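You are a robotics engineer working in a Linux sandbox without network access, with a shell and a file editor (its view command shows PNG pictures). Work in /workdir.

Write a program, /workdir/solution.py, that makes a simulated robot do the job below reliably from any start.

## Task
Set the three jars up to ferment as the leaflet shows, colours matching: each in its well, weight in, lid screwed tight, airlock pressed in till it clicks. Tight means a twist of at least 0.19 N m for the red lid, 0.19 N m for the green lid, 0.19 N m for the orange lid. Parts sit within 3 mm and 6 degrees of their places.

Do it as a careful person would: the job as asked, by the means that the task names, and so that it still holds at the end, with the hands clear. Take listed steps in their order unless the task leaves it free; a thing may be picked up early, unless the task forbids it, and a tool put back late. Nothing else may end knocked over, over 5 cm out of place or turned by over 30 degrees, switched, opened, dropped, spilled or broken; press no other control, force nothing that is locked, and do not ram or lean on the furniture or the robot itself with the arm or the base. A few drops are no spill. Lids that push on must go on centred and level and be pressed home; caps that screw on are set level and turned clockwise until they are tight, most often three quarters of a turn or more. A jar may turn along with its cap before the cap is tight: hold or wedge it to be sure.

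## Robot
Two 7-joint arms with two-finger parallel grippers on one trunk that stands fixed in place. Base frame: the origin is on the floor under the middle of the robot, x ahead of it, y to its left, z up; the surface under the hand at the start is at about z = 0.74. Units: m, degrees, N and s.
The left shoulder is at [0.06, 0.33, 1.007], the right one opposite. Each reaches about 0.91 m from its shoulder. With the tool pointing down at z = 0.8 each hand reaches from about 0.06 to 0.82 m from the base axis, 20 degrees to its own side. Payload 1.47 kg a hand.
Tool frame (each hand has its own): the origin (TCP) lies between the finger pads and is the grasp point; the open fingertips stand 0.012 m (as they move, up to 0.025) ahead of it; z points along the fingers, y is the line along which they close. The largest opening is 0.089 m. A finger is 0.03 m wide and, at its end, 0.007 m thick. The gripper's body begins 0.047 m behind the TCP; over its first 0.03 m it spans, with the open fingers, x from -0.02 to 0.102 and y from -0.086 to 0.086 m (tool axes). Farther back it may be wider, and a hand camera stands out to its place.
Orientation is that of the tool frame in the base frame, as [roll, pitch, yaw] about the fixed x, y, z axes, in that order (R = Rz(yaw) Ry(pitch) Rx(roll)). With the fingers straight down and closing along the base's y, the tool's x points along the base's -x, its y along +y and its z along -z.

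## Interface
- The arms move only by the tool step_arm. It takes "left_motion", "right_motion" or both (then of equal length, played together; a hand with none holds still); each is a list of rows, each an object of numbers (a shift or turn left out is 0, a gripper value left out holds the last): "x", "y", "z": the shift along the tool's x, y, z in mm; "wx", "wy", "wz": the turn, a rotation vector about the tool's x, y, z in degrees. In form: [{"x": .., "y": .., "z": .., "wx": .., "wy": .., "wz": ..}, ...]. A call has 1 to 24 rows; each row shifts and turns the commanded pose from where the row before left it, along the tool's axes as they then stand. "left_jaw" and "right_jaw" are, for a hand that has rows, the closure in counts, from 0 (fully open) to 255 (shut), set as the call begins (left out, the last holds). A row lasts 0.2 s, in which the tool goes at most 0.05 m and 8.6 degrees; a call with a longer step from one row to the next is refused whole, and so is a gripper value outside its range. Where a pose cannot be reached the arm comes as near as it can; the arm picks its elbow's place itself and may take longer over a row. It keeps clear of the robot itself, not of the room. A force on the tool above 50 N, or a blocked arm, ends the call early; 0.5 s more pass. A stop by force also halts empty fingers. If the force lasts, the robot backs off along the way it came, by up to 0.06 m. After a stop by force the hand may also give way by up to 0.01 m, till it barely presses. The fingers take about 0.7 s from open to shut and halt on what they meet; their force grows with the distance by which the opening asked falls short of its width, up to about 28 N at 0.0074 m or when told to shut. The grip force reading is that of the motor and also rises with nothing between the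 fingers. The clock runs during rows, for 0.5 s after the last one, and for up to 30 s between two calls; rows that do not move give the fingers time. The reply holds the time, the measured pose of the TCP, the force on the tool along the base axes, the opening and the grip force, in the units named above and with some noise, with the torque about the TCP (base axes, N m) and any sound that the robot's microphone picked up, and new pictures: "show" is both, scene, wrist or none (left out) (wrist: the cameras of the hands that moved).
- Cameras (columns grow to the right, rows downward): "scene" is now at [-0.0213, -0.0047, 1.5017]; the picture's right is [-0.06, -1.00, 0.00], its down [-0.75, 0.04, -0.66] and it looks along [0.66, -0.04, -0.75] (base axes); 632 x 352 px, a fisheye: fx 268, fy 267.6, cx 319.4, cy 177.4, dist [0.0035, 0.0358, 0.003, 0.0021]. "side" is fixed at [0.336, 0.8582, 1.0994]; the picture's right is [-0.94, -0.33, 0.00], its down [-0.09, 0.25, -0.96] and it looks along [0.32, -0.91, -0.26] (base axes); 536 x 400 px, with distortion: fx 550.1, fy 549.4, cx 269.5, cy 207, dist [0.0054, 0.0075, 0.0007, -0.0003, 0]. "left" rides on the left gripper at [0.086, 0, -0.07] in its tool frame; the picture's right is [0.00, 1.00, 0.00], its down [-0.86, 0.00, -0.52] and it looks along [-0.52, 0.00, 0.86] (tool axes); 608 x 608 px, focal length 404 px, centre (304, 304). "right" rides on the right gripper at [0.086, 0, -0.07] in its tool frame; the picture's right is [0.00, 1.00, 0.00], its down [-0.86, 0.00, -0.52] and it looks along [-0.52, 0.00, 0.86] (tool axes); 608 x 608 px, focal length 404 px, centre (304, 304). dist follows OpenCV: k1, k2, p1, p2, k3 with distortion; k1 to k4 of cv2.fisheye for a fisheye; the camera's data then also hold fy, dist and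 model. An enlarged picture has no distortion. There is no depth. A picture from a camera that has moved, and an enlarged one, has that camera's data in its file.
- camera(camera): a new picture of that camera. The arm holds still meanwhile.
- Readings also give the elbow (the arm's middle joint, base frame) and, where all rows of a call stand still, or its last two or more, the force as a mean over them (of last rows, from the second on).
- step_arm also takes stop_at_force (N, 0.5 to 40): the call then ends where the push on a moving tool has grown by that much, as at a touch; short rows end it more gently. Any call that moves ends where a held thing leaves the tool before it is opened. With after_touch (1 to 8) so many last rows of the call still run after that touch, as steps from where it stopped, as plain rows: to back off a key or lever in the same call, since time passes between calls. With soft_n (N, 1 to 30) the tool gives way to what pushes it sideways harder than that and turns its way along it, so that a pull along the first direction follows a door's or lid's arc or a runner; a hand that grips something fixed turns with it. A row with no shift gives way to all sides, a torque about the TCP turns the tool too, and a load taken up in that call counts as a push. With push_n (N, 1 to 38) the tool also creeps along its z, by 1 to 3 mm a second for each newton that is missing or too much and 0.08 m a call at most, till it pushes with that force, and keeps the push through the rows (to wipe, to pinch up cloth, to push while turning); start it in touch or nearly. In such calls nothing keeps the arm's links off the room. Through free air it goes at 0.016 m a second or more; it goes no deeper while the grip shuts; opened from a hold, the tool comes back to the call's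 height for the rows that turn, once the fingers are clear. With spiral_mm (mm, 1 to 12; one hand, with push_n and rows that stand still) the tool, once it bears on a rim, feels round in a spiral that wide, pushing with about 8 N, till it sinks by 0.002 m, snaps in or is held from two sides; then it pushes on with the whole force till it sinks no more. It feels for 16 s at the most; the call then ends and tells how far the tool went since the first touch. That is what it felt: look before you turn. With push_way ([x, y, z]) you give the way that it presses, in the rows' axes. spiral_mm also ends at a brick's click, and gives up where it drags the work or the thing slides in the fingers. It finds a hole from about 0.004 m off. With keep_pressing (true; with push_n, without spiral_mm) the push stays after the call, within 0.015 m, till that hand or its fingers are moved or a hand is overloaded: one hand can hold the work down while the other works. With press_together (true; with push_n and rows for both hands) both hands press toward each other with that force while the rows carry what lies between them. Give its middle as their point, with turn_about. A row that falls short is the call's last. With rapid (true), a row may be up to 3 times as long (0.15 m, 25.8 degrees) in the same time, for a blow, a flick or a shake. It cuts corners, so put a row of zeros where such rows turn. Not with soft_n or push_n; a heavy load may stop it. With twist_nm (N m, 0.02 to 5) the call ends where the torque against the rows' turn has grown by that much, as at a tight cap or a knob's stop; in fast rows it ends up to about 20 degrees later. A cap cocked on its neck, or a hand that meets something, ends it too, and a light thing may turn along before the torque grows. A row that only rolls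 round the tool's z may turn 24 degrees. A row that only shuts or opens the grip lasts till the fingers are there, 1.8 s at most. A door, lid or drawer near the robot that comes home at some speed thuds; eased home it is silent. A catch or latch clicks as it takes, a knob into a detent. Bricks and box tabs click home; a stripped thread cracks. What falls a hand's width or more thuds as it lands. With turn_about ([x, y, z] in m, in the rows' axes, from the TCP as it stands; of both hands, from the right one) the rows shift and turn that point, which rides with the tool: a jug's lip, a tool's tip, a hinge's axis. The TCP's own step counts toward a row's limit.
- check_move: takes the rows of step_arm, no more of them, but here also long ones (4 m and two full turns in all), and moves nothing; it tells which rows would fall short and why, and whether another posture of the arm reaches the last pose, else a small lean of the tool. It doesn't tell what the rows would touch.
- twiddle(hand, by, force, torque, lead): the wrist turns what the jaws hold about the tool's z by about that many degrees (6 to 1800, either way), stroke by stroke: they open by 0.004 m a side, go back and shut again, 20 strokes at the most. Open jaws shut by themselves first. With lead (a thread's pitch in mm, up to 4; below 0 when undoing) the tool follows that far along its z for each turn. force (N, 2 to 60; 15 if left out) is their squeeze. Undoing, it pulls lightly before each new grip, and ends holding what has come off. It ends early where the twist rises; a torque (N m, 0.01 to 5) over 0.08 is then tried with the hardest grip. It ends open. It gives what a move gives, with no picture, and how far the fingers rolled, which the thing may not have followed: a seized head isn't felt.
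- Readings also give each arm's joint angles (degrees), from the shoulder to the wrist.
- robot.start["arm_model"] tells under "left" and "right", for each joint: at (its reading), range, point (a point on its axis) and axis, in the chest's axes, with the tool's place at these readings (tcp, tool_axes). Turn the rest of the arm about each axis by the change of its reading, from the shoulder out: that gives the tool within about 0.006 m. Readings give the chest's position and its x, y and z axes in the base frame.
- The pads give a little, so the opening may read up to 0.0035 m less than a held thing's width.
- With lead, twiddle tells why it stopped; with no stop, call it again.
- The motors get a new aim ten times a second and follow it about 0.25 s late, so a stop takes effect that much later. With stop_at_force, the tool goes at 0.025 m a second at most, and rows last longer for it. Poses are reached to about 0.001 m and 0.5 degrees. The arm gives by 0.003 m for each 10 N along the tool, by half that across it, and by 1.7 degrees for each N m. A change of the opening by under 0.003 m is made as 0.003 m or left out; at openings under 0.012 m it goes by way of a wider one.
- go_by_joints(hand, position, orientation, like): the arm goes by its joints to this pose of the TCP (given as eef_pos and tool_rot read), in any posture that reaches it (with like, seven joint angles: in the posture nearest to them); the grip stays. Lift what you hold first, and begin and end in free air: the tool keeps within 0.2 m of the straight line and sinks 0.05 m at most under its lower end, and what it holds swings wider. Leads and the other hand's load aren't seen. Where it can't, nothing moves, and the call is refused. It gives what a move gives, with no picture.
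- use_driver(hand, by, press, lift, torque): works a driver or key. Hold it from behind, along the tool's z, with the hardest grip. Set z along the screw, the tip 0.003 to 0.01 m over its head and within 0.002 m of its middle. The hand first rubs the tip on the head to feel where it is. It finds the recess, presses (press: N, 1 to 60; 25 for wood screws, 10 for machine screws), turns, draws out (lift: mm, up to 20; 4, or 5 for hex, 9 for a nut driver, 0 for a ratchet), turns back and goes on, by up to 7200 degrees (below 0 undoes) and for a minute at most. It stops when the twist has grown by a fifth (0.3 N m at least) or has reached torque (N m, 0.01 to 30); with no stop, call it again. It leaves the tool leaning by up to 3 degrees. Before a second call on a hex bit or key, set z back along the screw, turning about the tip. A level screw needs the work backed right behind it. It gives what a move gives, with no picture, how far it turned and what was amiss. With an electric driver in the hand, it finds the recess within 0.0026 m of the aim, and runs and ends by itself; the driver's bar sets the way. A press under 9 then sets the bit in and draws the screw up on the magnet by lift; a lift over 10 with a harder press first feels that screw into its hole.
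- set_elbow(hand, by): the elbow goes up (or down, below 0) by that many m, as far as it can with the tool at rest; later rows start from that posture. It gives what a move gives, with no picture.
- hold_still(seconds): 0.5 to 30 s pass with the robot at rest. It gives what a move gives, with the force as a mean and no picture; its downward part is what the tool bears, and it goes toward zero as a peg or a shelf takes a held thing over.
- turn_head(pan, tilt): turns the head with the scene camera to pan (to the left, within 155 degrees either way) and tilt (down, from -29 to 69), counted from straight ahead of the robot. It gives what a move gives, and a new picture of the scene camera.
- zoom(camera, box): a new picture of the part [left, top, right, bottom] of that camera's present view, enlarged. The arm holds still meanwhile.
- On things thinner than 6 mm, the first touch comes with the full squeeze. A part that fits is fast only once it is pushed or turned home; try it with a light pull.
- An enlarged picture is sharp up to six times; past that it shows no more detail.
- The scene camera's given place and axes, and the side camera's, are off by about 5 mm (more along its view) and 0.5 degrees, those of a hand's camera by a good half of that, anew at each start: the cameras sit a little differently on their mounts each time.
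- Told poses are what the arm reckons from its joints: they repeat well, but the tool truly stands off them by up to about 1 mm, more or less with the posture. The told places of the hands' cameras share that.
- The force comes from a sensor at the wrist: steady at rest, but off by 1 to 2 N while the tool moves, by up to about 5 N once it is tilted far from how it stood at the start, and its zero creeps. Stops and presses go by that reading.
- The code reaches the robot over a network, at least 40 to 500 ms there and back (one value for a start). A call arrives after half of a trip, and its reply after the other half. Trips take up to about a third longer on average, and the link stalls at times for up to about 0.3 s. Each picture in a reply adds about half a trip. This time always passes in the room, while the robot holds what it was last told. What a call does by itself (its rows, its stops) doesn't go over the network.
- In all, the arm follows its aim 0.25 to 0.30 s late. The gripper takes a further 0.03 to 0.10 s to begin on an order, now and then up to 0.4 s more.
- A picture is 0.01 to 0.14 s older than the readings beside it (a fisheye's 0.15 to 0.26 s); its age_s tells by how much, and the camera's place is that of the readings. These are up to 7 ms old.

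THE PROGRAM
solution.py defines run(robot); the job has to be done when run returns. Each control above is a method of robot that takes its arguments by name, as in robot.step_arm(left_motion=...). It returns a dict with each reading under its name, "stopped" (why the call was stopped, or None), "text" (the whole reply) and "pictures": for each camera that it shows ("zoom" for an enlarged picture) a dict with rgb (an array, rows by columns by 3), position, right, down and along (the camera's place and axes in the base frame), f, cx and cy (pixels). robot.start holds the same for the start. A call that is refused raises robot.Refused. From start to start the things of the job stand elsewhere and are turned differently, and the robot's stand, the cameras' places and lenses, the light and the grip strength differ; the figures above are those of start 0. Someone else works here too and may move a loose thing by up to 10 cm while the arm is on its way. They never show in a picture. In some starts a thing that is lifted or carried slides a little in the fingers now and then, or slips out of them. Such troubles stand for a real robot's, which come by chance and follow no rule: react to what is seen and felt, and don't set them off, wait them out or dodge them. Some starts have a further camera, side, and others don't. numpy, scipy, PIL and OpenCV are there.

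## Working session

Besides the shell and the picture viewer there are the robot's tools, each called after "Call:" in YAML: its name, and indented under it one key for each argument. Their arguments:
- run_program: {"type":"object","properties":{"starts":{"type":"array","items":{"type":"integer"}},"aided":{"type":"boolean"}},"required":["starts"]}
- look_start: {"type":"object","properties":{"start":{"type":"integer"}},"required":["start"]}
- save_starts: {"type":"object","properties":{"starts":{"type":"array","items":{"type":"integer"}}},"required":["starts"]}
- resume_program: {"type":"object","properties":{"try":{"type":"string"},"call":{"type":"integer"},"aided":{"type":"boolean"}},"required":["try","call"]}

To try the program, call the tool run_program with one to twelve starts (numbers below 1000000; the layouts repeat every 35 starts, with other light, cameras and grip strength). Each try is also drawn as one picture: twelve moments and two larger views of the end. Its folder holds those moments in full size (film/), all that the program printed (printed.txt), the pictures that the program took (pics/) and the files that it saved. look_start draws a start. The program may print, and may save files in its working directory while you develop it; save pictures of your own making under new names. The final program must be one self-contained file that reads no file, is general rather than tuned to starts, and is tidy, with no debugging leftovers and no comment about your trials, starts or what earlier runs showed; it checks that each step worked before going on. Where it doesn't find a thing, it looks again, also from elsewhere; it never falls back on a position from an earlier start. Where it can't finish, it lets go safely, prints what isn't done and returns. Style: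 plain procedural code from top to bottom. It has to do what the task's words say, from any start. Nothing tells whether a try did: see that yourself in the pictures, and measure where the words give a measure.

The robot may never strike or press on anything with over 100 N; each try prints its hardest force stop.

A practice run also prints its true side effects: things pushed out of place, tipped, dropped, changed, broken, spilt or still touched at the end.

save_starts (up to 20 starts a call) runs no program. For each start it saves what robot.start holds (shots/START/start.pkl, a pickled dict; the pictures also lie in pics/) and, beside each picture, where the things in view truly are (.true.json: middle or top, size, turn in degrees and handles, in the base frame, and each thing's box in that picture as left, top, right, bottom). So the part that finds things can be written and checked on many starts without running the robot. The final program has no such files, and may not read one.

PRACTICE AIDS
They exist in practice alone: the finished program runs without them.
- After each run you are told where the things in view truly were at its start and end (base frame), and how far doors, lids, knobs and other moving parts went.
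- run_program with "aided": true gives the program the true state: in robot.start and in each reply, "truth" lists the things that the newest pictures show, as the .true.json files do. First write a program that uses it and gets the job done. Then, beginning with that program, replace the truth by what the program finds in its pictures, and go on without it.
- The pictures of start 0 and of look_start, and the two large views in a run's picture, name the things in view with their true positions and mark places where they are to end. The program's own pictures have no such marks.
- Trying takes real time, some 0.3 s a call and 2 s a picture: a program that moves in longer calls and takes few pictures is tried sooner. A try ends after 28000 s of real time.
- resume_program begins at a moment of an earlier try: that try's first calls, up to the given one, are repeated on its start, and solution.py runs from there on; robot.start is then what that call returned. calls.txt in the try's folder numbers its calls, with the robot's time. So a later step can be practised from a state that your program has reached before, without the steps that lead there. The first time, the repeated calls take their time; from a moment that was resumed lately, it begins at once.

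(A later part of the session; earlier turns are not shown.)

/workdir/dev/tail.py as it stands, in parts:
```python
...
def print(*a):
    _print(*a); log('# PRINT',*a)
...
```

View /workdir/dev/ends_050.png

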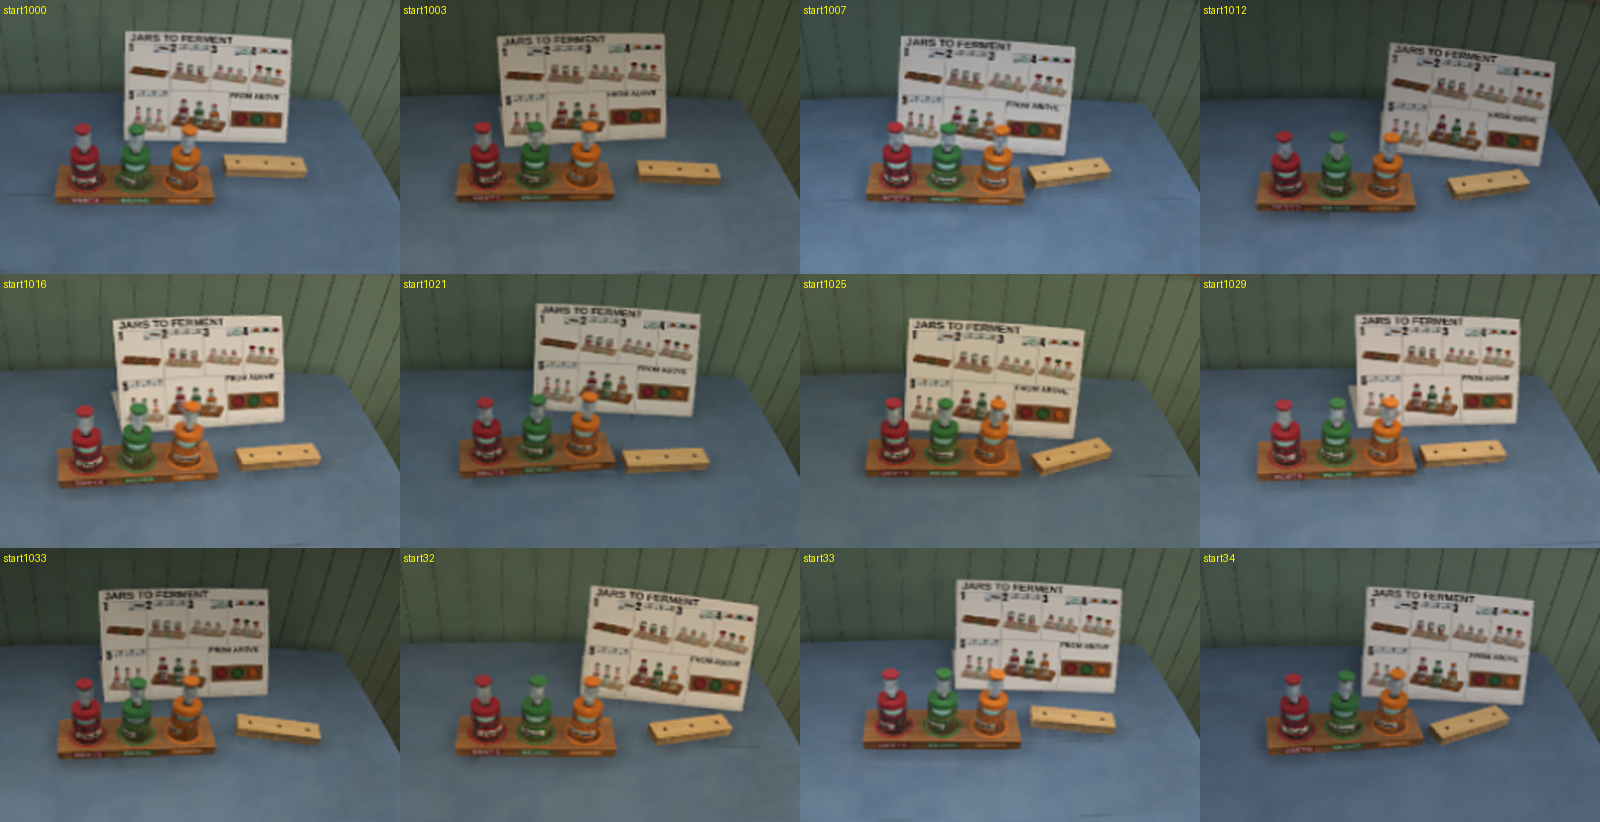

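View /workdir/runs/050_start1025/film.png

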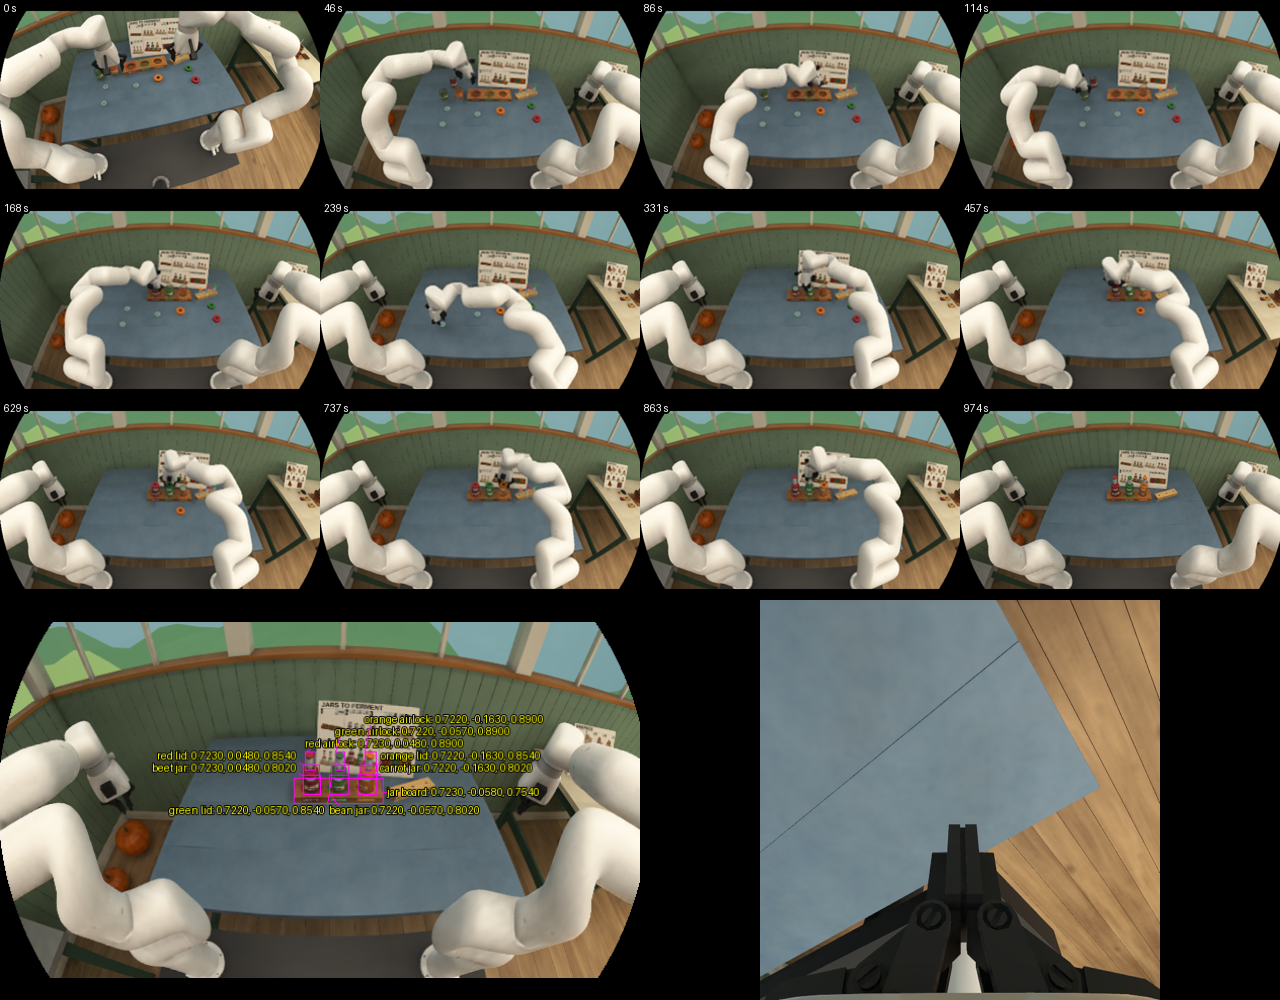

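```bash
cd /workdir/dev; cat > t60.py <<'EOF'
import numpy as np
# start: board(x,y,turn), jars red/green/orange, weights (any order)
D={
32:((.693,-.043,-90),[(.694,.063),(.694,-.043),(.693,-.148)],[(.693,.063),(.694,-.042),(.692,-.148)]),
33:((.705,-.052,-91),[(.707,.054),(.705,-.051),(.704,-.156)],[(.705,-.051),(.706,.053),(.705,-.157)]),
34:((.725,-.054,-84),[(.715,.052),(.725,-.053),(.735,-.157)],[(.715,.052),(.735,-.156),(.726,-.053)]),
1000:((.697,-.044,-90),[(.698,.062),(.697,-.044),(.697,-.148)],[(.695,-.043),(.699,.062),(.697,-.147)]),
1003:((.712,-.045,-89),[(.711,.061),(.713,-.044),(.714,-.150)],[(.712,.061),(.713,-.044),(.714,-.151)]),
1007:((.716,-.058,-93),[(.721,.047),(.717,-.058),(.711,-.163)],[(.719,.047),(.718,-.058),(.712,-.163)]),
1012:((.693,-.043,-90),[(.694,.063),(.694,-.042),(.693,-.148)],[(.694,.062),(.693,-.042),(.693,-.148)]),
1016:((.686,-.044,-86),[(.678,.061),(.687,-.043),(.695,-.148)],[(.687,-.043),(.678,.060),(.693,-.148)]),
1021:((.724,-.046,-84),[(.712,.059),(.724,-.046),(.737,-.151)],[(.712,.060),(.723,-.046),(.737,-.151)]),
1025:((.723,-.058,-90),[(.723,.048),(.722,-.057),(.722,-.163)],[(.721,-.055),(.722,.048),(.722,-.162)]),
1029:((.706,-.046,-87),[(.700,.060),(.706,-.045),(.711,-.150)],[(.700,.061),(.706,-.045),(.712,-.150)]),
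1033:((.697,-.046,-87),[(.691,.060),(.696,-.045),(.703,-.151)],[(.703,-.151),(.691,.060),(.696,-.045)]),
}
for s,(b,J,W) in D.items():
    u=np.array([np.cos(np.radians(b[2])),np.sin(np.radians(b[2]))]);J=np.array(J);W=np.array(W)
    wells=np.array(b[:2])+np.outer([-.105,0,.105],u)
    print(s,'jar-well',np.round(np.linalg.norm(J-wells,axis=1)*1e3,1),'weight-jar',np.round([np.linalg.norm(W-j,axis=1).min()*1e3 for j in J],1))
EOF
python3 t60.py; sed -n 300,340p ../runs/050_start1025/calls.txt | cut -c1-200; cat t58.py
```

```text
32 jar-well [1.4 1.  0. ] weight-jar [1. 1. 1.]
33 jar-well [1.  1.  1.3] weight-jar [1.4 0.  1.4]
34 jar-well [1.9 1.  1.7] weight-jar [0. 1. 1.]
1000 jar-well [1.4 0.  1. ] weight-jar [1.  2.2 1. ]
1003 jar-well [1.3 1.4 0.2] weight-jar [1. 0. 1.]
1007 jar-well [0.5 1.  0.5] weight-jar [2. 1. 1.]
1012 jar-well [1.4 1.4 0. ] weight-jar [1. 1. 0.]
1016 jar-well [0.7 1.4 1.8] weight-jar [1. 0. 2.]
1021 jar-well [1.2 0.  2.1] weight-jar [1. 1. 0.]
1025 jar-well [1.  1.4 1. ] weight-jar [1.  2.2 1. ]
1029 jar-well [1.3 1.  1. ] weight-jar [1. 0. 1.]
1033 jar-well [1.3 1.4 0.5] weight-jar [0. 0. 0.]
300 521.2 s step_arm
301 522.4 s step_arm
302 523.6 s step_arm
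303 523.7 s camera
304 525.8 s step_arm
305 525.9 s camera
306 528.4 s step_arm
307 528.5 s camera
308 530.3 s step_arm
309 535.9 s step_arm
310 536.0 s camera
311 536.9 s step_arm
312 538.9 s step_arm
313 540.3 s step_arm
314 543.3 s step_arm
315 543.4 s camera
316 549.2 s step_arm
317 550.0 s step_arm
318 551.2 s step_arm
319 554.5 s step_arm
320 554.6 s camera
321 556.0 s step_arm
322 558.7 s step_arm
323 559.5 s step_arm
324 559.6 s camera
325 561.1 s step_arm
326 562.6 s step_arm
327 563.4 s step_arm
328 564.2 s step_arm
329 566.2 s step_arm
330 567.7 s step_arm
331 568.6 s step_arm
332 570.0 s hold_still
333 571.4 s step_arm
334 572.6 s step_arm
335 577.8 s step_arm
336 579.6 s step_arm
337 582.6 s step_arm
338 584.0 s hold_still
339 585.5 s step_arm
340 586.8 s step_arm
exec(open('t57.py').read().split("if __name__")[0])
import collections,json
D=collections.defaultdict(list); END=[]
for d in sorted(sum([glob.glob(f'/workdir/runs/{r}_start*') for r in sys.argv[1:]],[])):
    for c in JN:
        S=[(s.split(':')[0],np.array(json.loads(s.split(':')[1]))) for s in series(os.path.basename(d),c)]
        own=[k for k,_ in S]; firsts=0
        for (a,p),(b,q) in zip(S,S[1:]):
            if a[0]=='w' and a[1]==c[0] and a[2]=='F': continue
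            if a[1]==c[0] and a[2]=='F':
                if a[0]=='a': firsts+=1
                key='lid' if a[0]=='l' else ('airlock 1st '+('click' if b[2]=='T' else 'no click') if firsts==1 else 'airlock 2nd')
            elif a[2]=='F': key='other '+a[0]
            else: key='idle'
            D[key].append(q-p)
        if S: END.append(np.hypot(*S[-1][1]))
for k,v in sorted(D.items()):
    v=np.array(v); r=np.hypot(*v.T); print(f'{k:22}',len(v),'mean',v.mean(0).round(2),'ms',(r**2).mean().round(2),'>=2:',(r>=2).sum(),'moved',(r>0).mean().round(2))
print(len(END),np.sort(END)[-10:].round(1))
```

```bash
cd /workdir/dev; cat p5_steps.py
```

```text
# ------------------------------------------------------------------------------------- the steps

# Each step is a look, which tells whether the part is as it should be, and the work that gets it there.
ATTEMPTS = 14
# The twist that a lid is given, well over the 0.19 N m that it needs, and the push that keeps its jar from turning.
TWIST, HOLD_DOWN = 0.27, 20.0
# How far the hand aims below a part that it turns or lets go of, so that the jar does not rock and jolt its weight.
STEADYING = 0.0045 * UP
# The opening that frees a weight's knob and still fits into a jar's mouth.
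MOUTH_GAP = 0.0168
LID_DOWN = RIM - 0.012


def jar_of(thing):
    return state["things"]["jar", thing["colour"]]


def sight_jar(picture, jar):
    """Tells whether the open jar stands in its well, and notes just where."""
    mouth = refind(picture, dict(jar, kind="mouth", foot=at(well_of(jar), TABLE + WELL_FLOOR), axis=UP), 0.02)
    if mouth["score"] < 0.35 or mouth["support"] < LIKELY or abs(mouth["foot"][2] - TABLE - WELL_FLOOR) > 0.005:
        return False
    jar.update(foot=levelled(picture, mouth, TABLE + WELL_FLOOR)["foot"], axis=UP, lost=False)
    return True


def jar_is_set(jar):
    """Tells whether the jar stands in its well; if not, notes just where the well is."""
    picture = overlook(worker(jar), well_of(jar))
    if sight_jar(picture, jar):
        return True
    ring = refind(picture, state["wells"][jar["colour"]], 0.012)
    if ring["support"] > 0.8:
        state["wells"][jar["colour"]].update(levelled(picture, ring, TABLE + BOARD_TOP))
    return False


def set_jar(jar):
    hand, floor = fetch(jar), TABLE + WELL_FLOOR
    seat(hand, jar, well_of(jar), TABLE + BOARD_TOP + 0.008, (floor - 0.02, floor + 0.012), 0.003, 7.0)
    release(hand, FULL_GAP)


def weight_is_in(weight):
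    """Tells whether the weight lies knob up in the middle of its jar."""
    jar = jar_of(weight)
    picture = overlook(worker(weight), jar["foot"])
    if not sight_jar(picture, jar):
        raise Trouble("its jar is not seen in its well")
    pose = refind(picture, dict(weight, foot=jar["foot"] + VEG_TOP * UP, axis=UP), 0.008)
    weight["there"] = pose["score"] > 0.65 and pose["support"] > LIKELY
    if weight["there"]:
        weight.update(foot=levelled(picture, pose, jar["foot"][2] + VEG_TOP)["foot"], axis=UP, lost=False)
    return weight["there"] and apart(weight["foot"], jar["foot"]) < min(0.0011 + 0.0002 * weight["shifts"], 0.0023)


def knob_depth(lean):
    """The lowest height of the TCP at which the fingers can open inside a jar's mouth."""
    return RIM + 0.0045 + 0.015 * math.sin(math.radians(lean))


def centre_weight(hand, weight, jar):
    """Shifts a weight inside its jar: with the rim between the fingers, the back of the inner one pushes the knob."""
    off, radial, gap = weight["foot"] - jar["foot"], bearing(hand, jar["foot"]), 0.026
    turn = (math.degrees(math.atan2(off[1], off[0])) - radial) % 180 - 90
    for share, lean in itertools.product(np.linspace(1, 0, 7), range(10)):
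        heading = radial + share * turn
        outward = way(heading + 90) * np.sign(off @ way(heading + 90))
        by_knob, by_wall = (jar["foot"] + (radius + gap / 2) * outward for radius in (KNOB_WIDTH / 2 + 0.007, 0.0185))
        if in_reach(hand, at(by_wall, ceiling()), heading, lean, 0.640):
            break
    tip, top = fingertip(gap), jar["foot"][2] + VEG_TOP + WEIGHT_HEIGHT
    go_over(hand, at(by_knob - attitude(heading, lean) @ tip, ceiling()), heading, lean, gap=gap)
    if lower(hand, top + 0.004, tip, 3) > top + 0.006:
        raise Trouble("the fingers met something")
    move(hand, at(by_wall, top + 0.004), point=tip, step=0.002, free=False)
    depth = lower(hand, top - 0.004, tip, 6, step=0.002)
    if depth < top - 0.0015:
        move(hand, at(by_knob, depth), point=tip, step=0.001, free=False)
        move(hand, at((by_knob + by_wall) / 2, depth), point=tip, step=0.001, free=False)
        weight["shifts"] += 1
    release(hand, gap, RIM + 0.02)


def put_weight_in(weight):
    """Lowers the weight into its jar by the knob; one that lies in it already is shifted to the middle."""
    jar = jar_of(weight)
    if weight["there"]:
        return centre_weight(worker(weight), weight, jar)
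    hand = fetch(weight)
    foot, axis = weight["held"]
    home = max(jar["foot"][2] + VEG_TOP + 0.0005, knob_depth(righting_lean(axis)) + foot @ axis)
    seat(hand, weight, jar["foot"], RIM + 0.006, (home, home + 0.005), 0.001)
    release(hand, MOUTH_GAP, RIM + 0.02)


def sight_lid(picture, lid):
    """Tells whether the lid is on its jar, and notes how it sits."""
    poses = [dict(lid, foot=at(jar_of(lid)["foot"], z), axis=UP) for z in (LID_DOWN, LID_DOWN + 0.006, RIM)]
    pose = search([picture], poses, grid(0.025, 0.001))
    if pose["score"] < 0.55:
        return False
    lid.update(fit([picture], pose, across(UP)), lost=False)
    return lid["support"] > LIKELY


def lid_is_tight(lid):
    """Tells whether the lid has taken the full twist and sits level and all the way down."""
    jar = jar_of(lid)
    picture = overlook(worker(lid), jar["foot"])
    lid["there"] = sight_lid(picture, lid)
    if not lid["there"] and not sight_jar(picture, jar):
        raise Trouble("its jar is not seen in its well")
    return lid["there"] and lid.get("twisted", False) and lid["foot"][2] < LID_DOWN + 0.003 and upright(lid)


def regrip(hand, point, place, heading):
    """Lets go of the lid and takes it anew at this heading. Gives the force and twist that are read with no load."""
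    set_gap(hand, 0.074)
    move(hand, place, heading, point=point, turn=8.4)
    call("hold_still", seconds=0.8)
    zero = load(hand, point)
    if abs(set_gap(hand, 0.0) - 2 * LID_RADIUS) > 0.004:
        raise Trouble("the fingers did not close on it")
    return zero


def tighten(hand, point, place):
    """Presses the jar into its well, so that it holds, and turns the lid in small steps. Tells if it got tight."""
    zero = regrip(hand, point, place, bearing(hand, place) + 25)
    move(hand, place - 0.01 * UP, point=point, step=0.003, free=False)
    twists, tight = [], False
    while not tight and len(twists) < 16:
        give = GIVE * ((load(hand, point) - zero)[:3] - HOLD_DOWN * UP)
        goal = np.clip(place_of(hand, point) + give, place - [0.008, 0.008, 0.02], place + 0.008)
        move(hand, goal, state[hand]["heading"] - 3.5, point=point, turn=2.0, free=False)
        twists.append((load(hand, point) - zero)[3])
        tight = sum(twists[-2:]) / 2 >= TWIST
    move(hand, place - STEADYING, state[hand]["heading"] + 0.5, point=point, step=0.003, free=False)
    return tight or np.median(twists[-7:]) >= TWIST - 0.03


def screw_on(hand, lid, place):
    """Turns the lid clockwise in strokes, pressing lightly, until it stops and can be tightened."""
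    point, radial = STANDING["lid"][0], bearing(hand, place)
    for _ in range(12):
        regrip(hand, point, place, radial + 45)
        move(hand, place - STEADYING, point=point, step=0.002, free=False)
        if move(hand, place - STEADYING - 0.001 * UP, radial - 45, point=point, free=False, twist_nm=0.1)["stopped"]:
            move(hand, place - STEADYING, point=point, step=0.002, free=False)
            if tighten(hand, point, place):
                lid["twisted"] = True
                return
    raise Trouble("it does not get tight")


def screw_lid_on(lid):
    """Sets the lid level on its jar, unless it sits on the thread already, and screws it tight."""
    hand, jar = worker(lid), jar_of(lid)
    lid["twisted"] = False
    if lid["there"] and upright(lid) and lid["foot"][2] < RIM - 0.004:
        place, lean = lid["foot"], needed_lean(lid)
        heading = bearing(hand, place) + 45
        go_over(hand, at(place - attitude(heading, lean) @ STANDING["lid"][0], ceiling()), heading, lean, gap=0.074)
        if lower(hand, LID_DOWN, STANDING["lid"][0], 6) > LID_DOWN + 0.003:
            raise Trouble("the fingers met something")
    else:
        fetch(lid, lid["there"])
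        place = place_of(hand, seat(hand, lid, jar["foot"], RIM + 0.005, (LID_DOWN + 0.001, RIM - 0.0035), 0.0012))
        lid.update(as_held(hand, lid))
        state["held"] = None
    screw_on(hand, lid, at(place, LID_DOWN))
    release(hand, 0.080)


def airlock_is_home(airlock):
    """Tells whether the airlock has clicked and stands in its lid; if not, notes just where the grommet is."""
    lid = state["things"]["lid", airlock["colour"]]
    state["top"] = LID_DOWN + 0.012 + AIRLOCK_HEIGHT
    picture = overlook(worker(airlock), lid["foot"])
    seen = search([picture], [lid], grid(0.03, 0.001))
    hole = project(picture, seen["foot"] + LID_HEIGHT * UP + grid(0.006, 0.001))
    airlock["there"] = sample(picture["shows"][airlock["colour"]], hole[None]).mean() > 0.45
    if airlock["there"]:
        airlock.update(foot=lid["foot"] + 0.004 * UP, axis=UP, lost=False)
    elif apart(seen["foot"], jar_of(lid)["foot"]) < 0.01 and sight_lid(picture, lid):
        lid.update(levelled(picture, lid, LID_DOWN))
    else:
        raise Trouble("its lid is not seen in its place")
    return airlock["there"] and airlock.get("clicked", False)


def press_airlock_in(airlock):
    """Presses the airlock home in its grommet; one that stands in it already gets a harder push from above."""
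    hand, lid, clicks = worker(airlock), state["things"]["lid", airlock["colour"]], state["clicks"]
    if airlock["there"]:
        heading, lean = bearing(hand, lid["foot"]), least_lean(hand, at(lid["foot"], ceiling()))
        corner, cap = fingertip(0.0) - [0.015 * min(1.0, lean / 3), 0.0, 0.0], airlock["foot"] + AIRLOCK_HEIGHT * UP
        go_over(hand, at(cap - attitude(heading, lean) @ corner, ceiling()), heading, lean, gap=0.0)
        lower(hand, cap[2] - 0.008, corner, 3, step=0.002)
        most, gap = 42.0, 0.0
    else:
        fetch(airlock)
        home = (LID_DOWN + 0.007, LID_DOWN + 0.012)
        seat(hand, airlock, lid["foot"], LID_DOWN + LID_HEIGHT + 0.005, home, 0.003, 11.0)
        most, gap = 22.0, airlock["grip"]["opening"]
    if state["clicks"] == clicks:
        call("hold_still", seconds=0.5)
        height = place_of(hand)[2]
        press(hand, load(hand), most, 0.05)
        if place_of(hand)[2] < height - 0.02:
            raise Trouble("it is not in its grommet")
    move(hand, place_of(hand) - STEADYING, step=0.002, free=False)
    airlock["clicked"] = state["clicks"] > clicks
    release(hand, gap)


STEPS = (
    ("jar", ("orange", "green", "red"), jar_is_set, set_jar, "is not in its well"),
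    ("weight", ("red", "green", "orange"), weight_is_in, put_weight_in, "is not in its jar"),
    ("lid", ("red", "green", "orange"), lid_is_tight, screw_lid_on, "is not screwed tight"),
    ("airlock", ("red", "green", "orange"), airlock_is_home, press_airlock_in, "is not pressed in"),
)


def complete(thing, is_done, work):
    """Looks and works in turn until the part is as it should be."""
    troubled = False
    for attempt in range(ATTEMPTS + 1):
        try:
            if troubled:
                recover()
            troubled = False
            if is_done(thing):
                thing["placed"] = True
                return
            if attempt < ATTEMPTS:
                work(thing)
        except Trouble as trouble:
            print(f"The {thing['colour']} {thing['kind']}: {trouble}.")
            troubled = True
    if troubled:
        recover()
    raise Trouble(f"the {thing['colour']} {thing['kind']} could not be placed")


def prepare(work, *given):
    """Does a piece of the preparation, and starts it anew after a trouble."""
    for _ in range(2):
        try:
            return work(*given)
        except Trouble as trouble:
            print(f"Starting this anew: {trouble}.")
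            withdraw()
    return work(*given)


def withdraw():
    """Takes both hands clear of the work."""
    for hand in SIDE:
        try:
            park(hand)
        except Trouble as trouble:
            print(f"The {hand} hand could not be parked: {trouble}.")


def run(robot):
    """Looks the table over, takes the steps in the leaflet's order and tells what has been done."""
    state.update(robot=robot, reading=robot.start, hand="left", held=None, clicks=0, top=RIM + 0.008)
    state.update(table={}, fixtures=[], mount={hand: np.zeros(6) for hand in SIDE})
    state["head shift"] = np.zeros(3)
    state["wells"] = {colour: new_thing("well", colour) for colour in COLOURS}
    state["things"] = {(kind, colour): new_thing(kind, colour)
                       for kind in ("lid", "airlock", "weight", "jar") for colour in COLOURS[::-1]}
    for hand in SIDE:
        (position, axes), (_, pitch, yaw) = measured(hand), reading(hand, "tool_rot")
        state[hand] = dict(position=position, axes=axes, heading=float(yaw), lean=-float(pitch))
    try:
        prepare(unfold)
        prepare(survey)
        prepare(calibrate, "right")
        prepare(find_stand)
        prepare(calibrate, "left")
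        for kind, colours, is_done, work, _ in STEPS:
            for colour in colours:
                complete(state["things"][kind, colour], is_done, work)
            withdraw()
    except Trouble as trouble:
        print(f"Stopping: {trouble}.")
        withdraw()
    left = [f"the {colour} {kind} {fault}" for kind, colours, _, _, fault in STEPS for colour in colours
            if not state["things"][kind, colour]["placed"]]
    print("Not done: " + "; ".join(left) + "." if left else "All three jars are set up.")
```

Call:
run_program:
  starts: [2100,2102,2103,2104,2105,2107,2108,2109,2111,2116,2117,2119]

```text
start 2100: the program ran to its end; ended at 1001 s after 554 calls; force stops 0; side effects: none; picture: runs/051_start2100/film.png
truly, at the start (base frame, m): jar board middle [0.707, -0.058, 0.754], turned -89.0 degrees; beet jar middle [0.832, 0.262, 0.794], turned -63.0 degrees; glass weight middle [0.442, 0.254, 0.751], turned -113.0 degrees; bean jar middle [0.73, 0.337, 0.794], turned -79.0 degrees; glass weight middle [0.607, 0.23, 0.751], turned -97.0 degrees; carrot jar middle [0.687, 0.216, 0.794], turned -112.0 degrees; glass weight middle [0.607, 0.058, 0.751], turned -79.0 degrees; red lid middle [0.565, -0.458, 0.75], turned -86.0 degrees; red airlock middle [0.758, -0.377, 0.793], turned -107.0 degrees; green lid middle [0.577, -0.336, 0.75], turned -72.0 degrees; green airlock middle [0.737, -0.443, 0.793], turned -107.0 degrees; orange lid middle [0.564, -0.219, 0.75], turned -87.0 degrees; orange airlock middle [0.779, -0.31, 0.793], turned -107.0 degrees
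truly, at the end (base frame, m): jar board middle [0.708, -0.057, 0.754], turned -89.0 degrees; beet jar middle [0.706, 0.049, 0.802], turned -96.0 degrees; glass weight middle [0.708, -0.056, 0.829], turned -164.0 degrees; bean jar middle [0.708, -0.056, 0.802], turned -124.0 degrees; glass weight middle [0.706, 0.05, 0.829], turned -115.0 degrees; carrot jar middle [0.71, -0.161, 0.802], turned -144.0 degrees; glass weight middle [0.71, -0.161, 0.829], turned 105.0 degrees; red lid middle [0.706, 0.049, 0.854], turned -86.0 degrees; red airlock middle [0.706, 0.049, 0.89], turned -122.0 degrees; green lid middle [0.708, -0.056, 0.854], turned -101.0 degrees; green airlock middle [0.708, -0.056, 0.89], turned -70.0 degrees; orange lid middle [0.71, -0.161, 0.854], turned -134.0 degrees; orange airlock middle [0.71, -0.161, 0.89], turned -93.0 degrees
All three jars are set up.

start 2102: the program ran to its end; ended at 1050 s after 641 calls; force stops 0; side effects: none; picture: runs/051_start2102/film.png
truly, at the start (base frame, m): jar board middle [0.72, -0.053, 0.754], turned -89.0 degrees; beet jar middle [0.794, 0.281, 0.794], turned -77.0 degrees; glass weight middle [0.574, 0.291, 0.751], turned -70.0 degrees; bean jar middle [0.69, 0.39, 0.794], turned -106.0 degrees; glass weight middle [0.472, 0.203, 0.751], turned -116.0 degrees; carrot jar middle [0.703, 0.202, 0.794], turned -77.0 degrees; glass weight middle [0.53, 0.017, 0.751], turned -56.0 degrees; red lid middle [0.559, -0.437, 0.75], turned -110.0 degrees; red airlock middle [0.711, -0.396, 0.793], turned -96.0 degrees; green lid middle [0.468, -0.266, 0.75], turned -87.0 degrees; green airlock middle [0.703, -0.466, 0.793], turned -96.0 degrees; orange lid middle [0.499, -0.163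, 0.75], turned -119.0 degrees; orange airlock middle [0.719, -0.326, 0.793], turned -96.0 degrees; airlock stand middle [0.711, -0.396, 0.754], turned -96.0 degrees
truly, at the end (base frame, m): jar board middle [0.721, -0.052, 0.754], turned -89.0 degrees; beet jar middle [0.719, 0.054, 0.802], turned -103.0 degrees; glass weight middle [0.72, 0.055, 0.829], turned -105.0 degrees; bean jar middle [0.721, -0.051, 0.802], turned 177.0 degrees; glass weight middle [0.721, -0.05, 0.829], turned -180.0 degrees; carrot jar middle [0.724, -0.156, 0.802], turned -109.0 degrees; glass weight middle [0.725, -0.155, 0.829], turned -81.0 degrees; red lid middle [0.719, 0.054, 0.854], turned -125.0 degrees; red airlock middle [0.719, 0.054, 0.89], turned -126.0 degrees; green lid middle [0.721, -0.051, 0.854], turned -132.0 degrees; green airlock middle [0.721, -0.051, 0.89], turned -58.0 degrees; orange lid middle [0.724, -0.156, 0.854], turned -169.0 degrees; orange airlock middle [0.724, -0.156, 0.89], turned -82.0 degrees; airlock stand middle [0.711, -0.396, 0.754], turned -96.0 degrees
The green jar: it slipped out of the fingers.
The green weight: it is no longer there.
The red lid: it slipped out of the fingers.
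All three jars are set up.

start 2103: the program ran to its end; ended at 927 s after 551 calls; force stops 0; side effects: none; picture: runs/051_start2103/film.png
truly, at the start (base frame, m): jar board middle [0.685, -0.05, 0.754], turned -90.0 degrees; beet jar middle [0.839, 0.249, 0.794], turned -100.0 degrees; glass weight middle [0.497, 0.166, 0.751], turned -97.0 degrees; bean jar middle [0.655, 0.425, 0.794], turned -93.0 degrees; glass weight middle [0.599, 0.244, 0.751], turned -102.0 degrees; carrot jar middle [0.835, 0.058, 0.794], turned -104.0 degrees; glass weight middle [0.496, 0.029, 0.751], turned -118.0 degrees; red lid middle [0.448, -0.416, 0.75], turned -94.0 degrees; red airlock middle [0.734, -0.34, 0.793], turned -96.0 degrees; green lid middle [0.617, -0.342, 0.75], turned -114.0 degrees; green airlock middle [0.726, -0.409, 0.793], turned -96.0 degrees; orange lid middle [0.505, -0.211, 0.75], turned -100.0 degrees; orange airlock middle [0.741, -0.27, 0.793], turned -96.0 degrees; airlock stand middle [0.734, -0.34, 0.754], turned -96.0 degrees
truly, at the end (base frame, m): jar board middle [0.685, -0.048, 0.754], turned -90.0 degrees; beet jar middle [0.685, 0.058, 0.802], turned -124.0 degrees; glass weight middle [0.685, -0.047, 0.829], turned -126.0 degrees; bean jar middle [0.685, -0.047, 0.802], turned -147.0 degrees; glass weight middle [0.686, 0.058, 0.829], turned -110.0 degrees; carrot jar middle [0.685, -0.152, 0.802], turned -127.0 degrees; glass weight middle [0.684, -0.152, 0.829], turned -146.0 degrees; red lid middle [0.685, 0.058, 0.854], turned -89.0 degrees; red airlock middle [0.685, 0.058, 0.89], turned -124.0 degrees; green lid middle [0.685, -0.047, 0.854], turned 162.0 degrees; green airlock middle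 [0.685, -0.047, 0.89], turned 146.0 degrees; orange lid middle [0.685, -0.152, 0.854], turned -140.0 degrees; orange airlock middle [0.685, -0.152, 0.89], turned -65.0 degrees
The green airlock: it slipped out of the fingers.
All three jars are set up.

start 2104: the program ran to its end; ended at 1088 s after 592 calls; force stops 0; side effects: none; picture: runs/051_start2104/film.png
truly, at the start (base frame, m): jar board middle [0.685, -0.05, 0.754], turned -90.0 degrees; beet jar middle [0.807, 0.297, 0.794], turned -118.0 degrees; glass weight middle [0.482, 0.294, 0.751], turned -129.0 degrees; bean jar middle [0.661, 0.299, 0.794], turned -125.0 degrees; glass weight middle [0.572, 0.256, 0.751], turned -92.0 degrees; carrot jar middle [0.708, 0.175, 0.794], turned -99.0 degrees; glass weight middle [0.543, 0.183, 0.751], turned -111.0 degrees; red lid middle [0.605, -0.448, 0.75], turned -66.0 degrees; red airlock middle [0.704, -0.353, 0.793], turned -97.0 degrees; green lid middle [0.569, -0.332, 0.75], turned -86.0 degrees; green airlock middle [0.695, -0.422, 0.793], turned -97.0 degrees; orange lid middle [0.565, -0.202, 0.75], turned -109.0 degrees; orange airlock middle [0.712, -0.283, 0.793], turned -97.0 degrees; airlock stand middle [0.704, -0.353, 0.754], turned -97.0 degrees
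truly, at the end (base frame, m): jar board middle [0.686, -0.049, 0.754], turned -90.0 degrees; beet jar middle [0.686, 0.057, 0.802], turned -133.0 degrees; glass weight middle [0.687, -0.049, 0.829], turned 180.0 degrees; bean jar middle [0.687, -0.048, 0.802], turned -157.0 degrees; glass weight middle [0.687, 0.056, 0.829], turned -111.0 degrees; carrot jar middle [0.686, -0.153, 0.802], turned -123.0 degrees; glass weight middle [0.686, -0.153, 0.829], turned -147.0 degrees; red lid middle [0.686, 0.057, 0.854], turned -88.0 degrees; red airlock middle [0.686, 0.057, 0.89], turned -125.0 degrees; green lid middle [0.687, -0.048, 0.854], turned -134.0 degrees; green airlock middle [0.687, -0.048, 0.89], turned -57.0 degrees; orange lid middle [0.686, -0.153, 0.854], turned -116.0 degrees; orange airlock middle [0.686, -0.153, 0.89], turned -114.0 degrees
The red jar: the fingers did not close on it.
All three jars are set up.

start 2105: the program ran to its end; ended at 1098 s after 550 calls; force stops 0; side effects: none; picture: runs/051_start2105/film.png
truly, at the start (base frame, m): jar board middle [0.685, -0.05, 0.754], turned -90.0 degrees; beet jar middle [0.866, 0.218, 0.794], turned -49.0 degrees; glass weight middle [0.617, 0.293, 0.751], turned -126.0 degrees; bean jar middle [0.714, 0.328, 0.794], turned -86.0 degrees; glass weight middle [0.487, 0.106, 0.751], turned -115.0 degrees; carrot jar middle [0.676, 0.186, 0.794], turned -93.0 degrees; glass weight middle [0.562, 0.088, 0.751], turned -120.0 degrees; red lid middle [0.593, -0.463, 0.75], turned -108.0 degrees; red airlock middle [0.756, -0.336, 0.793], turned -90.0 degrees; green lid middle [0.539, -0.335, 0.75], turned -77.0 degrees; green airlock middle [0.757, -0.406, 0.793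], turned -90.0 degrees; orange lid middle [0.667, -0.298, 0.75], turned -102.0 degrees; orange airlock middle [0.756, -0.266, 0.793], turned -90.0 degrees; airlock stand middle [0.756, -0.336, 0.754], turned -90.0 degrees
truly, at the end (base frame, m): jar board middle [0.686, -0.049, 0.754], turned -90.0 degrees; beet jar middle [0.686, 0.058, 0.802], turned -68.0 degrees; glass weight middle [0.686, 0.057, 0.829], turned -160.0 degrees; bean jar middle [0.686, -0.047, 0.802], turned -120.0 degrees; glass weight middle [0.683, -0.153, 0.829], turned -150.0 degrees; carrot jar middle [0.686, -0.153, 0.802], turned -122.0 degrees; glass weight middle [0.685, -0.047, 0.829], turned -129.0 degrees; red lid middle [0.686, 0.058, 0.854], turned -114.0 degrees; red airlock middle [0.686, 0.058, 0.89], turned 1.0 degrees; green lid middle [0.686, -0.047, 0.854], turned -96.0 degrees; green airlock middle [0.686, -0.047, 0.89], turned -66.0 degrees; orange lid middle [0.686, -0.153, 0.854], turned 16.0 degrees; orange airlock middle [0.686, -0.153, 0.89], turned -59.0 degrees
All three jars are set up.

start 2107: the program ran to its end; ended at 918 s after 534 calls; force stops 0; side effects: none; picture: runs/051_start2107/film.png
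truly, at the start (base frame, m): jar board middle [0.685, -0.05, 0.754], turned -90.0 degrees; beet jar middle [0.854, 0.179, 0.794], turned -82.0 degrees; glass weight middle [0.543, 0.327, 0.751], turned -86.0 degrees; bean jar middle [0.789, 0.372, 0.794], turned -88.0 degrees; glass weight middle [0.49, 0.206, 0.751], turned -54.0 degrees; carrot jar middle [0.66, 0.201, 0.794], turned -82.0 degrees; glass weight middle [0.554, 0.015, 0.751], turned -50.0 degrees; red lid middle [0.562, -0.454, 0.75], turned -98.0 degrees; red airlock middle [0.727, -0.398, 0.793], turned -95.0 degrees; green lid middle [0.549, -0.354, 0.75], turned -67.0 degrees; green airlock middle [0.721, -0.468, 0.793], turned -95.0 degrees; orange lid middle [0.51, -0.226, 0.75], turned -111.0 degrees; orange airlock middle [0.734, -0.329, 0.793], turned -95.0 degrees; airlock stand middle [0.727, -0.398, 0.754], turned -95.0 degrees; leaflet middle [0.975, -0.327, 0.873], turned -87.0 degrees
truly, at the end (base frame, m): jar board middle [0.686, -0.049, 0.754], turned -90.0 degrees; beet jar middle [0.687, 0.057, 0.802], turned -91.0 degrees; glass weight middle [0.687, 0.056, 0.829], turned -108.0 degrees; bean jar middle [0.687, -0.048, 0.802], turned -125.0 degrees; glass weight middle [0.687, -0.048, 0.829], turned -79.0 degrees; carrot jar middle [0.686, -0.153, 0.802], turned -138.0 degrees; glass weight middle [0.687, -0.153, 0.829], turned -99.0 degrees; red lid middle [0.687, 0.057, 0.854], turned -82.0 degrees; red airlock middle [0.687, 0.057, 0.89], turned -3.0 degrees; green lid middle [0.687, -0.048, 0.854], turned -87.0 degrees; green airlock middle [0.687, -0.048, 0.89], turned -56.0 degrees; orange lid middle [0.686, -0.153, 0.854], turned -156.0 degrees; orange airlock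 middle [0.686, -0.153, 0.89], turned -80.0 degrees; airlock stand middle [0.727, -0.398, 0.754], turned -95.0 degrees
The orange jar: it is no longer there.
All three jars are set up.

start 2108: the program ran to its end; ended at 967 s after 566 calls; force stops 0; side effects: none; picture: runs/051_start2108/film.png
truly, at the start (base frame, m): jar board middle [0.701, -0.048, 0.754], turned -89.0 degrees; beet jar middle [0.817, 0.167, 0.794], turned -74.0 degrees; glass weight middle [0.467, 0.237, 0.751], turned -91.0 degrees; bean jar middle [0.831, 0.31, 0.794], turned -57.0 degrees; glass weight middle [0.539, 0.262, 0.751], turned -72.0 degrees; carrot jar middle [0.673, 0.223, 0.794], turned -98.0 degrees; glass weight middle [0.589, 0.184, 0.751], turned -58.0 degrees; red lid middle [0.455, -0.345, 0.75], turned -128.0 degrees; red airlock middle [0.694, -0.401, 0.793], turned -100.0 degrees; green lid middle [0.556, -0.377, 0.75], turned -77.0 degrees; green airlock middle [0.682, -0.47, 0.793], turned -100.0 degrees; orange lid middle [0.597, -0.135, 0.75], turned -118.0 degrees; orange airlock middle [0.707, -0.332, 0.793], turned -100.0 degrees
truly, at the end (base frame, m): jar board middle [0.703, -0.047, 0.754], turned -89.0 degrees; beet jar middle [0.7, 0.058, 0.802], turned -89.0 degrees; glass weight middle [0.705, -0.151, 0.829], turned -142.0 degrees; bean jar middle [0.703, -0.046, 0.802], turned -89.0 degrees; glass weight middle [0.701, 0.057, 0.829], turned -88.0 degrees; carrot jar middle [0.705, -0.151, 0.802], turned -126.0 degrees; glass weight middle [0.701, -0.047, 0.829], turned -89.0 degrees; red lid middle [0.7, 0.058, 0.854], turned -140.0 degrees; red airlock middle [0.7, 0.058, 0.89], turned -114.0 degrees; green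 lid middle [0.703, -0.046, 0.854], turned -106.0 degrees; green airlock middle [0.703, -0.046, 0.89], turned -59.0 degrees; orange lid middle [0.705, -0.151, 0.854], turned 46.0 degrees; orange airlock middle [0.705, -0.151, 0.89], turned -85.0 degrees; airlock stand middle [0.694, -0.401, 0.754], turned -100.0 degrees
All three jars are set up.

start 2109: the program ran to its end; ended at 974 s after 571 calls; force stops 0; side effects: none; picture: runs/051_start2109/film.png
truly, at the start (base frame, m): jar board middle [0.726, -0.051, 0.754], turned -91.0 degrees; beet jar middle [0.804, 0.31, 0.794], turned -80.0 degrees; glass weight middle [0.525, 0.325, 0.751], turned -93.0 degrees; bean jar middle [0.646, 0.392, 0.794], turned -123.0 degrees; glass weight middle [0.562, 0.233, 0.751], turned -91.0 degrees; carrot jar middle [0.751, 0.215, 0.794], turned -96.0 degrees; glass weight middle [0.488, 0.037, 0.751], turned -85.0 degrees; red lid middle [0.439, -0.377, 0.75], turned -111.0 degrees; red airlock middle [0.738, -0.363, 0.793], turned -89.0 degrees; green lid middle [0.616, -0.345, 0.75], turned -101.0 degrees; green airlock middle [0.74, -0.433, 0.793], turned -89.0 degrees; orange lid middle [0.537, -0.226, 0.75], turned -87.0 degrees; orange airlock middle [0.736, -0.293, 0.793], turned -89.0 degrees
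truly, at the end (base frame, m): jar board middle [0.726, -0.049, 0.754], turned -91.0 degrees; beet jar middle [0.728, 0.057, 0.802], turned -109.0 degrees; glass weight middle [0.728, 0.056, 0.829], turned -123.0 degrees; bean jar middle [0.726, -0.049, 0.802], turned -157.0 degrees; glass weight middle [0.727, -0.049, 0.829], turned -121.0 degrees; carrot jar middle [0.723, -0.154, 0.802], turned -72.0 degrees; glass weight middle [0.724, -0.153, 0.829], turned -117.0 degrees; red lid middle [0.728, 0.057, 0.854], turned -124.0 degrees; red airlock middle [0.728, 0.057, 0.89], turned 1.0 degrees; green lid middle [0.726, -0.049, 0.854], turned -124.0 degrees; green airlock middle [0.726, -0.049, 0.89], turned -51.0 degrees; orange lid middle [0.723, -0.154, 0.854], turned -127.0 degrees; orange airlock middle [0.723, -0.154, 0.89], turned -74.0 degrees
All three jars are set up.

start 2111: the program ran to its end; ended at 948 s after 571 calls; force stops 0; side effects: none; picture: runs/051_start2111/film.png
truly, at the start (base frame, m): jar board middle [0.685, -0.05, 0.754], turned -90.0 degrees; beet jar middle [0.866, 0.288, 0.794], turned -93.0 degrees; glass weight middle [0.585, 0.315, 0.751], turned -86.0 degrees; bean jar middle [0.745, 0.387, 0.794], turned -82.0 degrees; glass weight middle [0.511, 0.218, 0.751], turned -87.0 degrees; carrot jar middle [0.807, 0.092, 0.794], turned -66.0 degrees; glass weight middle [0.675, 0.227, 0.751], turned -61.0 degrees; red lid middle [0.501, -0.376, 0.75], turned -75.0 degrees; red airlock middle [0.756, -0.375, 0.793], turned -70.0 degrees; green lid middle [0.632, -0.373, 0.75], turned -108.0 degrees; green airlock middle [0.78, -0.441, 0.793], turned -70.0 degrees; orange lid middle [0.529,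 -0.212, 0.75], turned -78.0 degrees; orange airlock middle [0.732, -0.309, 0.793], turned -70.0 degrees
truly, at the end (base frame, m): jar board middle [0.686, -0.049, 0.754], turned -90.0 degrees; beet jar middle [0.687, 0.057, 0.802], turned -121.0 degrees; glass weight middle [0.687, 0.056, 0.829], turned -114.0 degrees; bean jar middle [0.687, -0.049, 0.802], turned -118.0 degrees; glass weight middle [0.688, -0.155, 0.829], turned -130.0 degrees; carrot jar middle [0.687, -0.154, 0.802], turned -96.0 degrees; glass weight middle [0.687, -0.048, 0.829], turned -97.0 degrees; red lid middle [0.687, 0.057, 0.854], turned -87.0 degrees; red airlock middle [0.687, 0.057, 0.89], turned 5.0 degrees; green lid middle [0.687, -0.049, 0.854], turned -96.0 degrees; green airlock middle [0.687, -0.049, 0.89], turned -31.0 degrees; orange lid middle [0.687, -0.154, 0.854], turned -123.0 degrees; orange airlock middle [0.687, -0.154, 0.89], turned -54.0 degrees
The orange weight: it is no longer there.
All three jars are set up.

start 2116: the program ran to its end; ended at 1038 s after 574 calls; force stops 0; side effects: none; picture: runs/051_start2116/film.png
truly, at the start (base frame, m): jar board middle [0.674, -0.042, 0.754], turned -88.0 degrees; beet jar middle [0.849, 0.224, 0.794], turned -111.0 degrees; glass weight middle [0.472, 0.246, 0.751], turned -58.0 degrees; bean jar middle [0.829, 0.336, 0.794], turned -79.0 degrees; glass weight middle [0.595, 0.276, 0.751], turned -109.0 degrees; carrot jar middle [0.728, 0.185, 0.794], turned -109.0 degrees; glass weight middle [0.528, 0.075, 0.751], turned -51.0 degrees; red lid middle [0.515, -0.373, 0.75], turned -80.0 degrees; red airlock middle [0.735, -0.364, 0.793], turned -75.0 degrees; green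 lid middle [0.514, -0.221, 0.75], turned -75.0 degrees; green airlock middle [0.752, -0.432, 0.793], turned -75.0 degrees; orange lid middle [0.618, -0.275, 0.75], turned -107.0 degrees; orange airlock middle [0.717, -0.296, 0.793], turned -75.0 degrees
truly, at the end (base frame, m): jar board middle [0.676, -0.042, 0.754], turned -88.0 degrees; beet jar middle [0.672, 0.062, 0.802], turned -126.0 degrees; glass weight middle [0.677, -0.041, 0.829], turned -85.0 degrees; bean jar middle [0.676, -0.041, 0.802], turned -85.0 degrees; glass weight middle [0.671, 0.062, 0.829], turned -139.0 degrees; carrot jar middle [0.681, -0.148, 0.802], turned -136.0 degrees; glass weight middle [0.68, -0.147, 0.829], turned -82.0 degrees; red lid middle [0.672, 0.062, 0.854], turned -96.0 degrees; red airlock middle [0.672, 0.062, 0.89], turned -1.0 degrees; green lid middle [0.676, -0.041, 0.854], turned -105.0 degrees; green airlock middle [0.676, -0.041, 0.89], turned -35.0 degrees; orange lid middle [0.681, -0.148, 0.854], turned -164.0 degrees; orange airlock middle [0.681, -0.148, 0.89], turned -60.0 degrees
All three jars are set up.

start 2117: the program ran to its end; ended at 1193 s after 601 calls; force stops 0; side effects: none; picture: runs/051_start2117/film.png
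truly, at the start (base frame, m): jar board middle [0.727, -0.062, 0.754], turned -88.0 degrees; beet jar middle [0.709, 0.288, 0.794], turned -100.0 degrees; glass weight middle [0.475, 0.163, 0.751], turned -97.0 degrees; bean jar middle [0.769, 0.394, 0.794], turned -114.0 degrees; glass weight middle [0.613, 0.258, 0.751], turned -129.0 degrees; carrot jar middle [0.767, 0.166, 0.794], turned -84.0 degrees; glass weight middle [0.608, 0.151, 0.751], turned -123.0 degrees; red lid middle [0.487, -0.323, 0.75], turned -101.0 degrees; red airlock middle [0.732, -0.36, 0.793], turned -109.0 degrees; green lid middle [0.621, -0.377, 0.75], turned -75.0 degrees; green airlock middle [0.709, -0.426, 0.793], turned -109.0 degrees; orange lid middle [0.583, -0.258, 0.75], turned -101.0 degrees; orange airlock middle [0.755, -0.294, 0.793], turned -109.0 degrees
truly, at the end (base frame, m): jar board middle [0.728, -0.061, 0.754], turned -88.0 degrees; beet jar middle [0.725, 0.045, 0.802], turned -126.0 degrees; glass weight middle [0.731, -0.167, 0.829], turned -139.0 degrees; bean jar middle [0.728, -0.06, 0.802], turned -179.0 degrees; glass weight middle [0.724, 0.044, 0.829], turned -141.0 degrees; carrot jar middle [0.731, -0.166, 0.802], turned -107.0 degrees; glass weight middle [0.728, -0.06, 0.829], turned -172.0 degrees; red lid middle [0.725, 0.045, 0.854], turned -117.0 degrees; red airlock middle [0.725, 0.045, 0.89], turned -121.0 degrees; green lid middle [0.728, -0.06, 0.854], turned -129.0 degrees; green airlock middle [0.728, -0.06, 0.89], turned -72.0 degrees; orange lid middle [0.731, -0.166, 0.854], turned -152.0 degrees; orange airlock middle [0.731, -0.166, 0.89], turned -129.0 degrees
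All three jars are set up.

start 2119: the program ran to its end; ended at 924 s after 524 calls; force stops 0; side effects: none; picture: runs/051_start2119/film.png
truly, at the start (base frame, m): jar board middle [0.71, -0.042, 0.754], turned -95.0 degrees; beet jar middle [0.801, 0.32, 0.794], turned -90.0 degrees; glass weight middle [0.523, 0.316, 0.751], turned -59.0 degrees; bean jar middle [0.631, 0.394, 0.794], turned -85.0 degrees; glass weight middle [0.463, 0.106, 0.751], turned -112.0 degrees; carrot jar middle [0.705, 0.197, 0.794], turned -92.0 degrees; glass weight middle [0.474, 0.025, 0.751], turned -60.0 degrees; red lid middle [0.599, -0.426, 0.75], turned -111.0 degrees; red airlock middle [0.714, -0.36, 0.793], turned -97.0 degrees; green lid middle [0.528, -0.24, 0.75], turned -121.0 degrees; green airlock middle [0.706, -0.429, 0.793], turned -97.0 degrees; orange lid middle [0.617, -0.267, 0.75], turned -90.0 degrees; orange airlock middle [0.722, -0.29, 0.793], turned -97.0 degrees; airlock stand middle [0.714, -0.36, 0.754], turned -97.0 degrees
truly, at the end (base frame, m): jar board middle [0.712, -0.042, 0.754], turned -95.0 degrees; beet jar middle [0.721, 0.064, 0.802], turned -117.0 degrees; glass weight middle [0.721, 0.064, 0.829], turned -87.0 degrees; bean jar middle [0.712, -0.041, 0.802], turned -117.0 degrees; glass weight middle [0.713, -0.042, 0.829], turned -135.0 degrees; carrot jar middle [0.703, -0.146, 0.802], turned -120.0 degrees; glass weight middle [0.703, -0.145, 0.829], turned -92.0 degrees; red lid middle [0.721, 0.064, 0.854], turned -113.0 degrees; red airlock middle [0.721, 0.064, 0.89], turned -126.0 degrees; green lid middle [0.712, -0.041, 0.854], turned -154.0 degrees; green airlock middle [0.712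, -0.041, 0.89], turned -57.0 degrees; orange lid middle [0.703, -0.146, 0.854], turned -148.0 degrees; orange airlock middle [0.703, -0.146, 0.89], turned -81.0 degrees
All three jars are set up.
```

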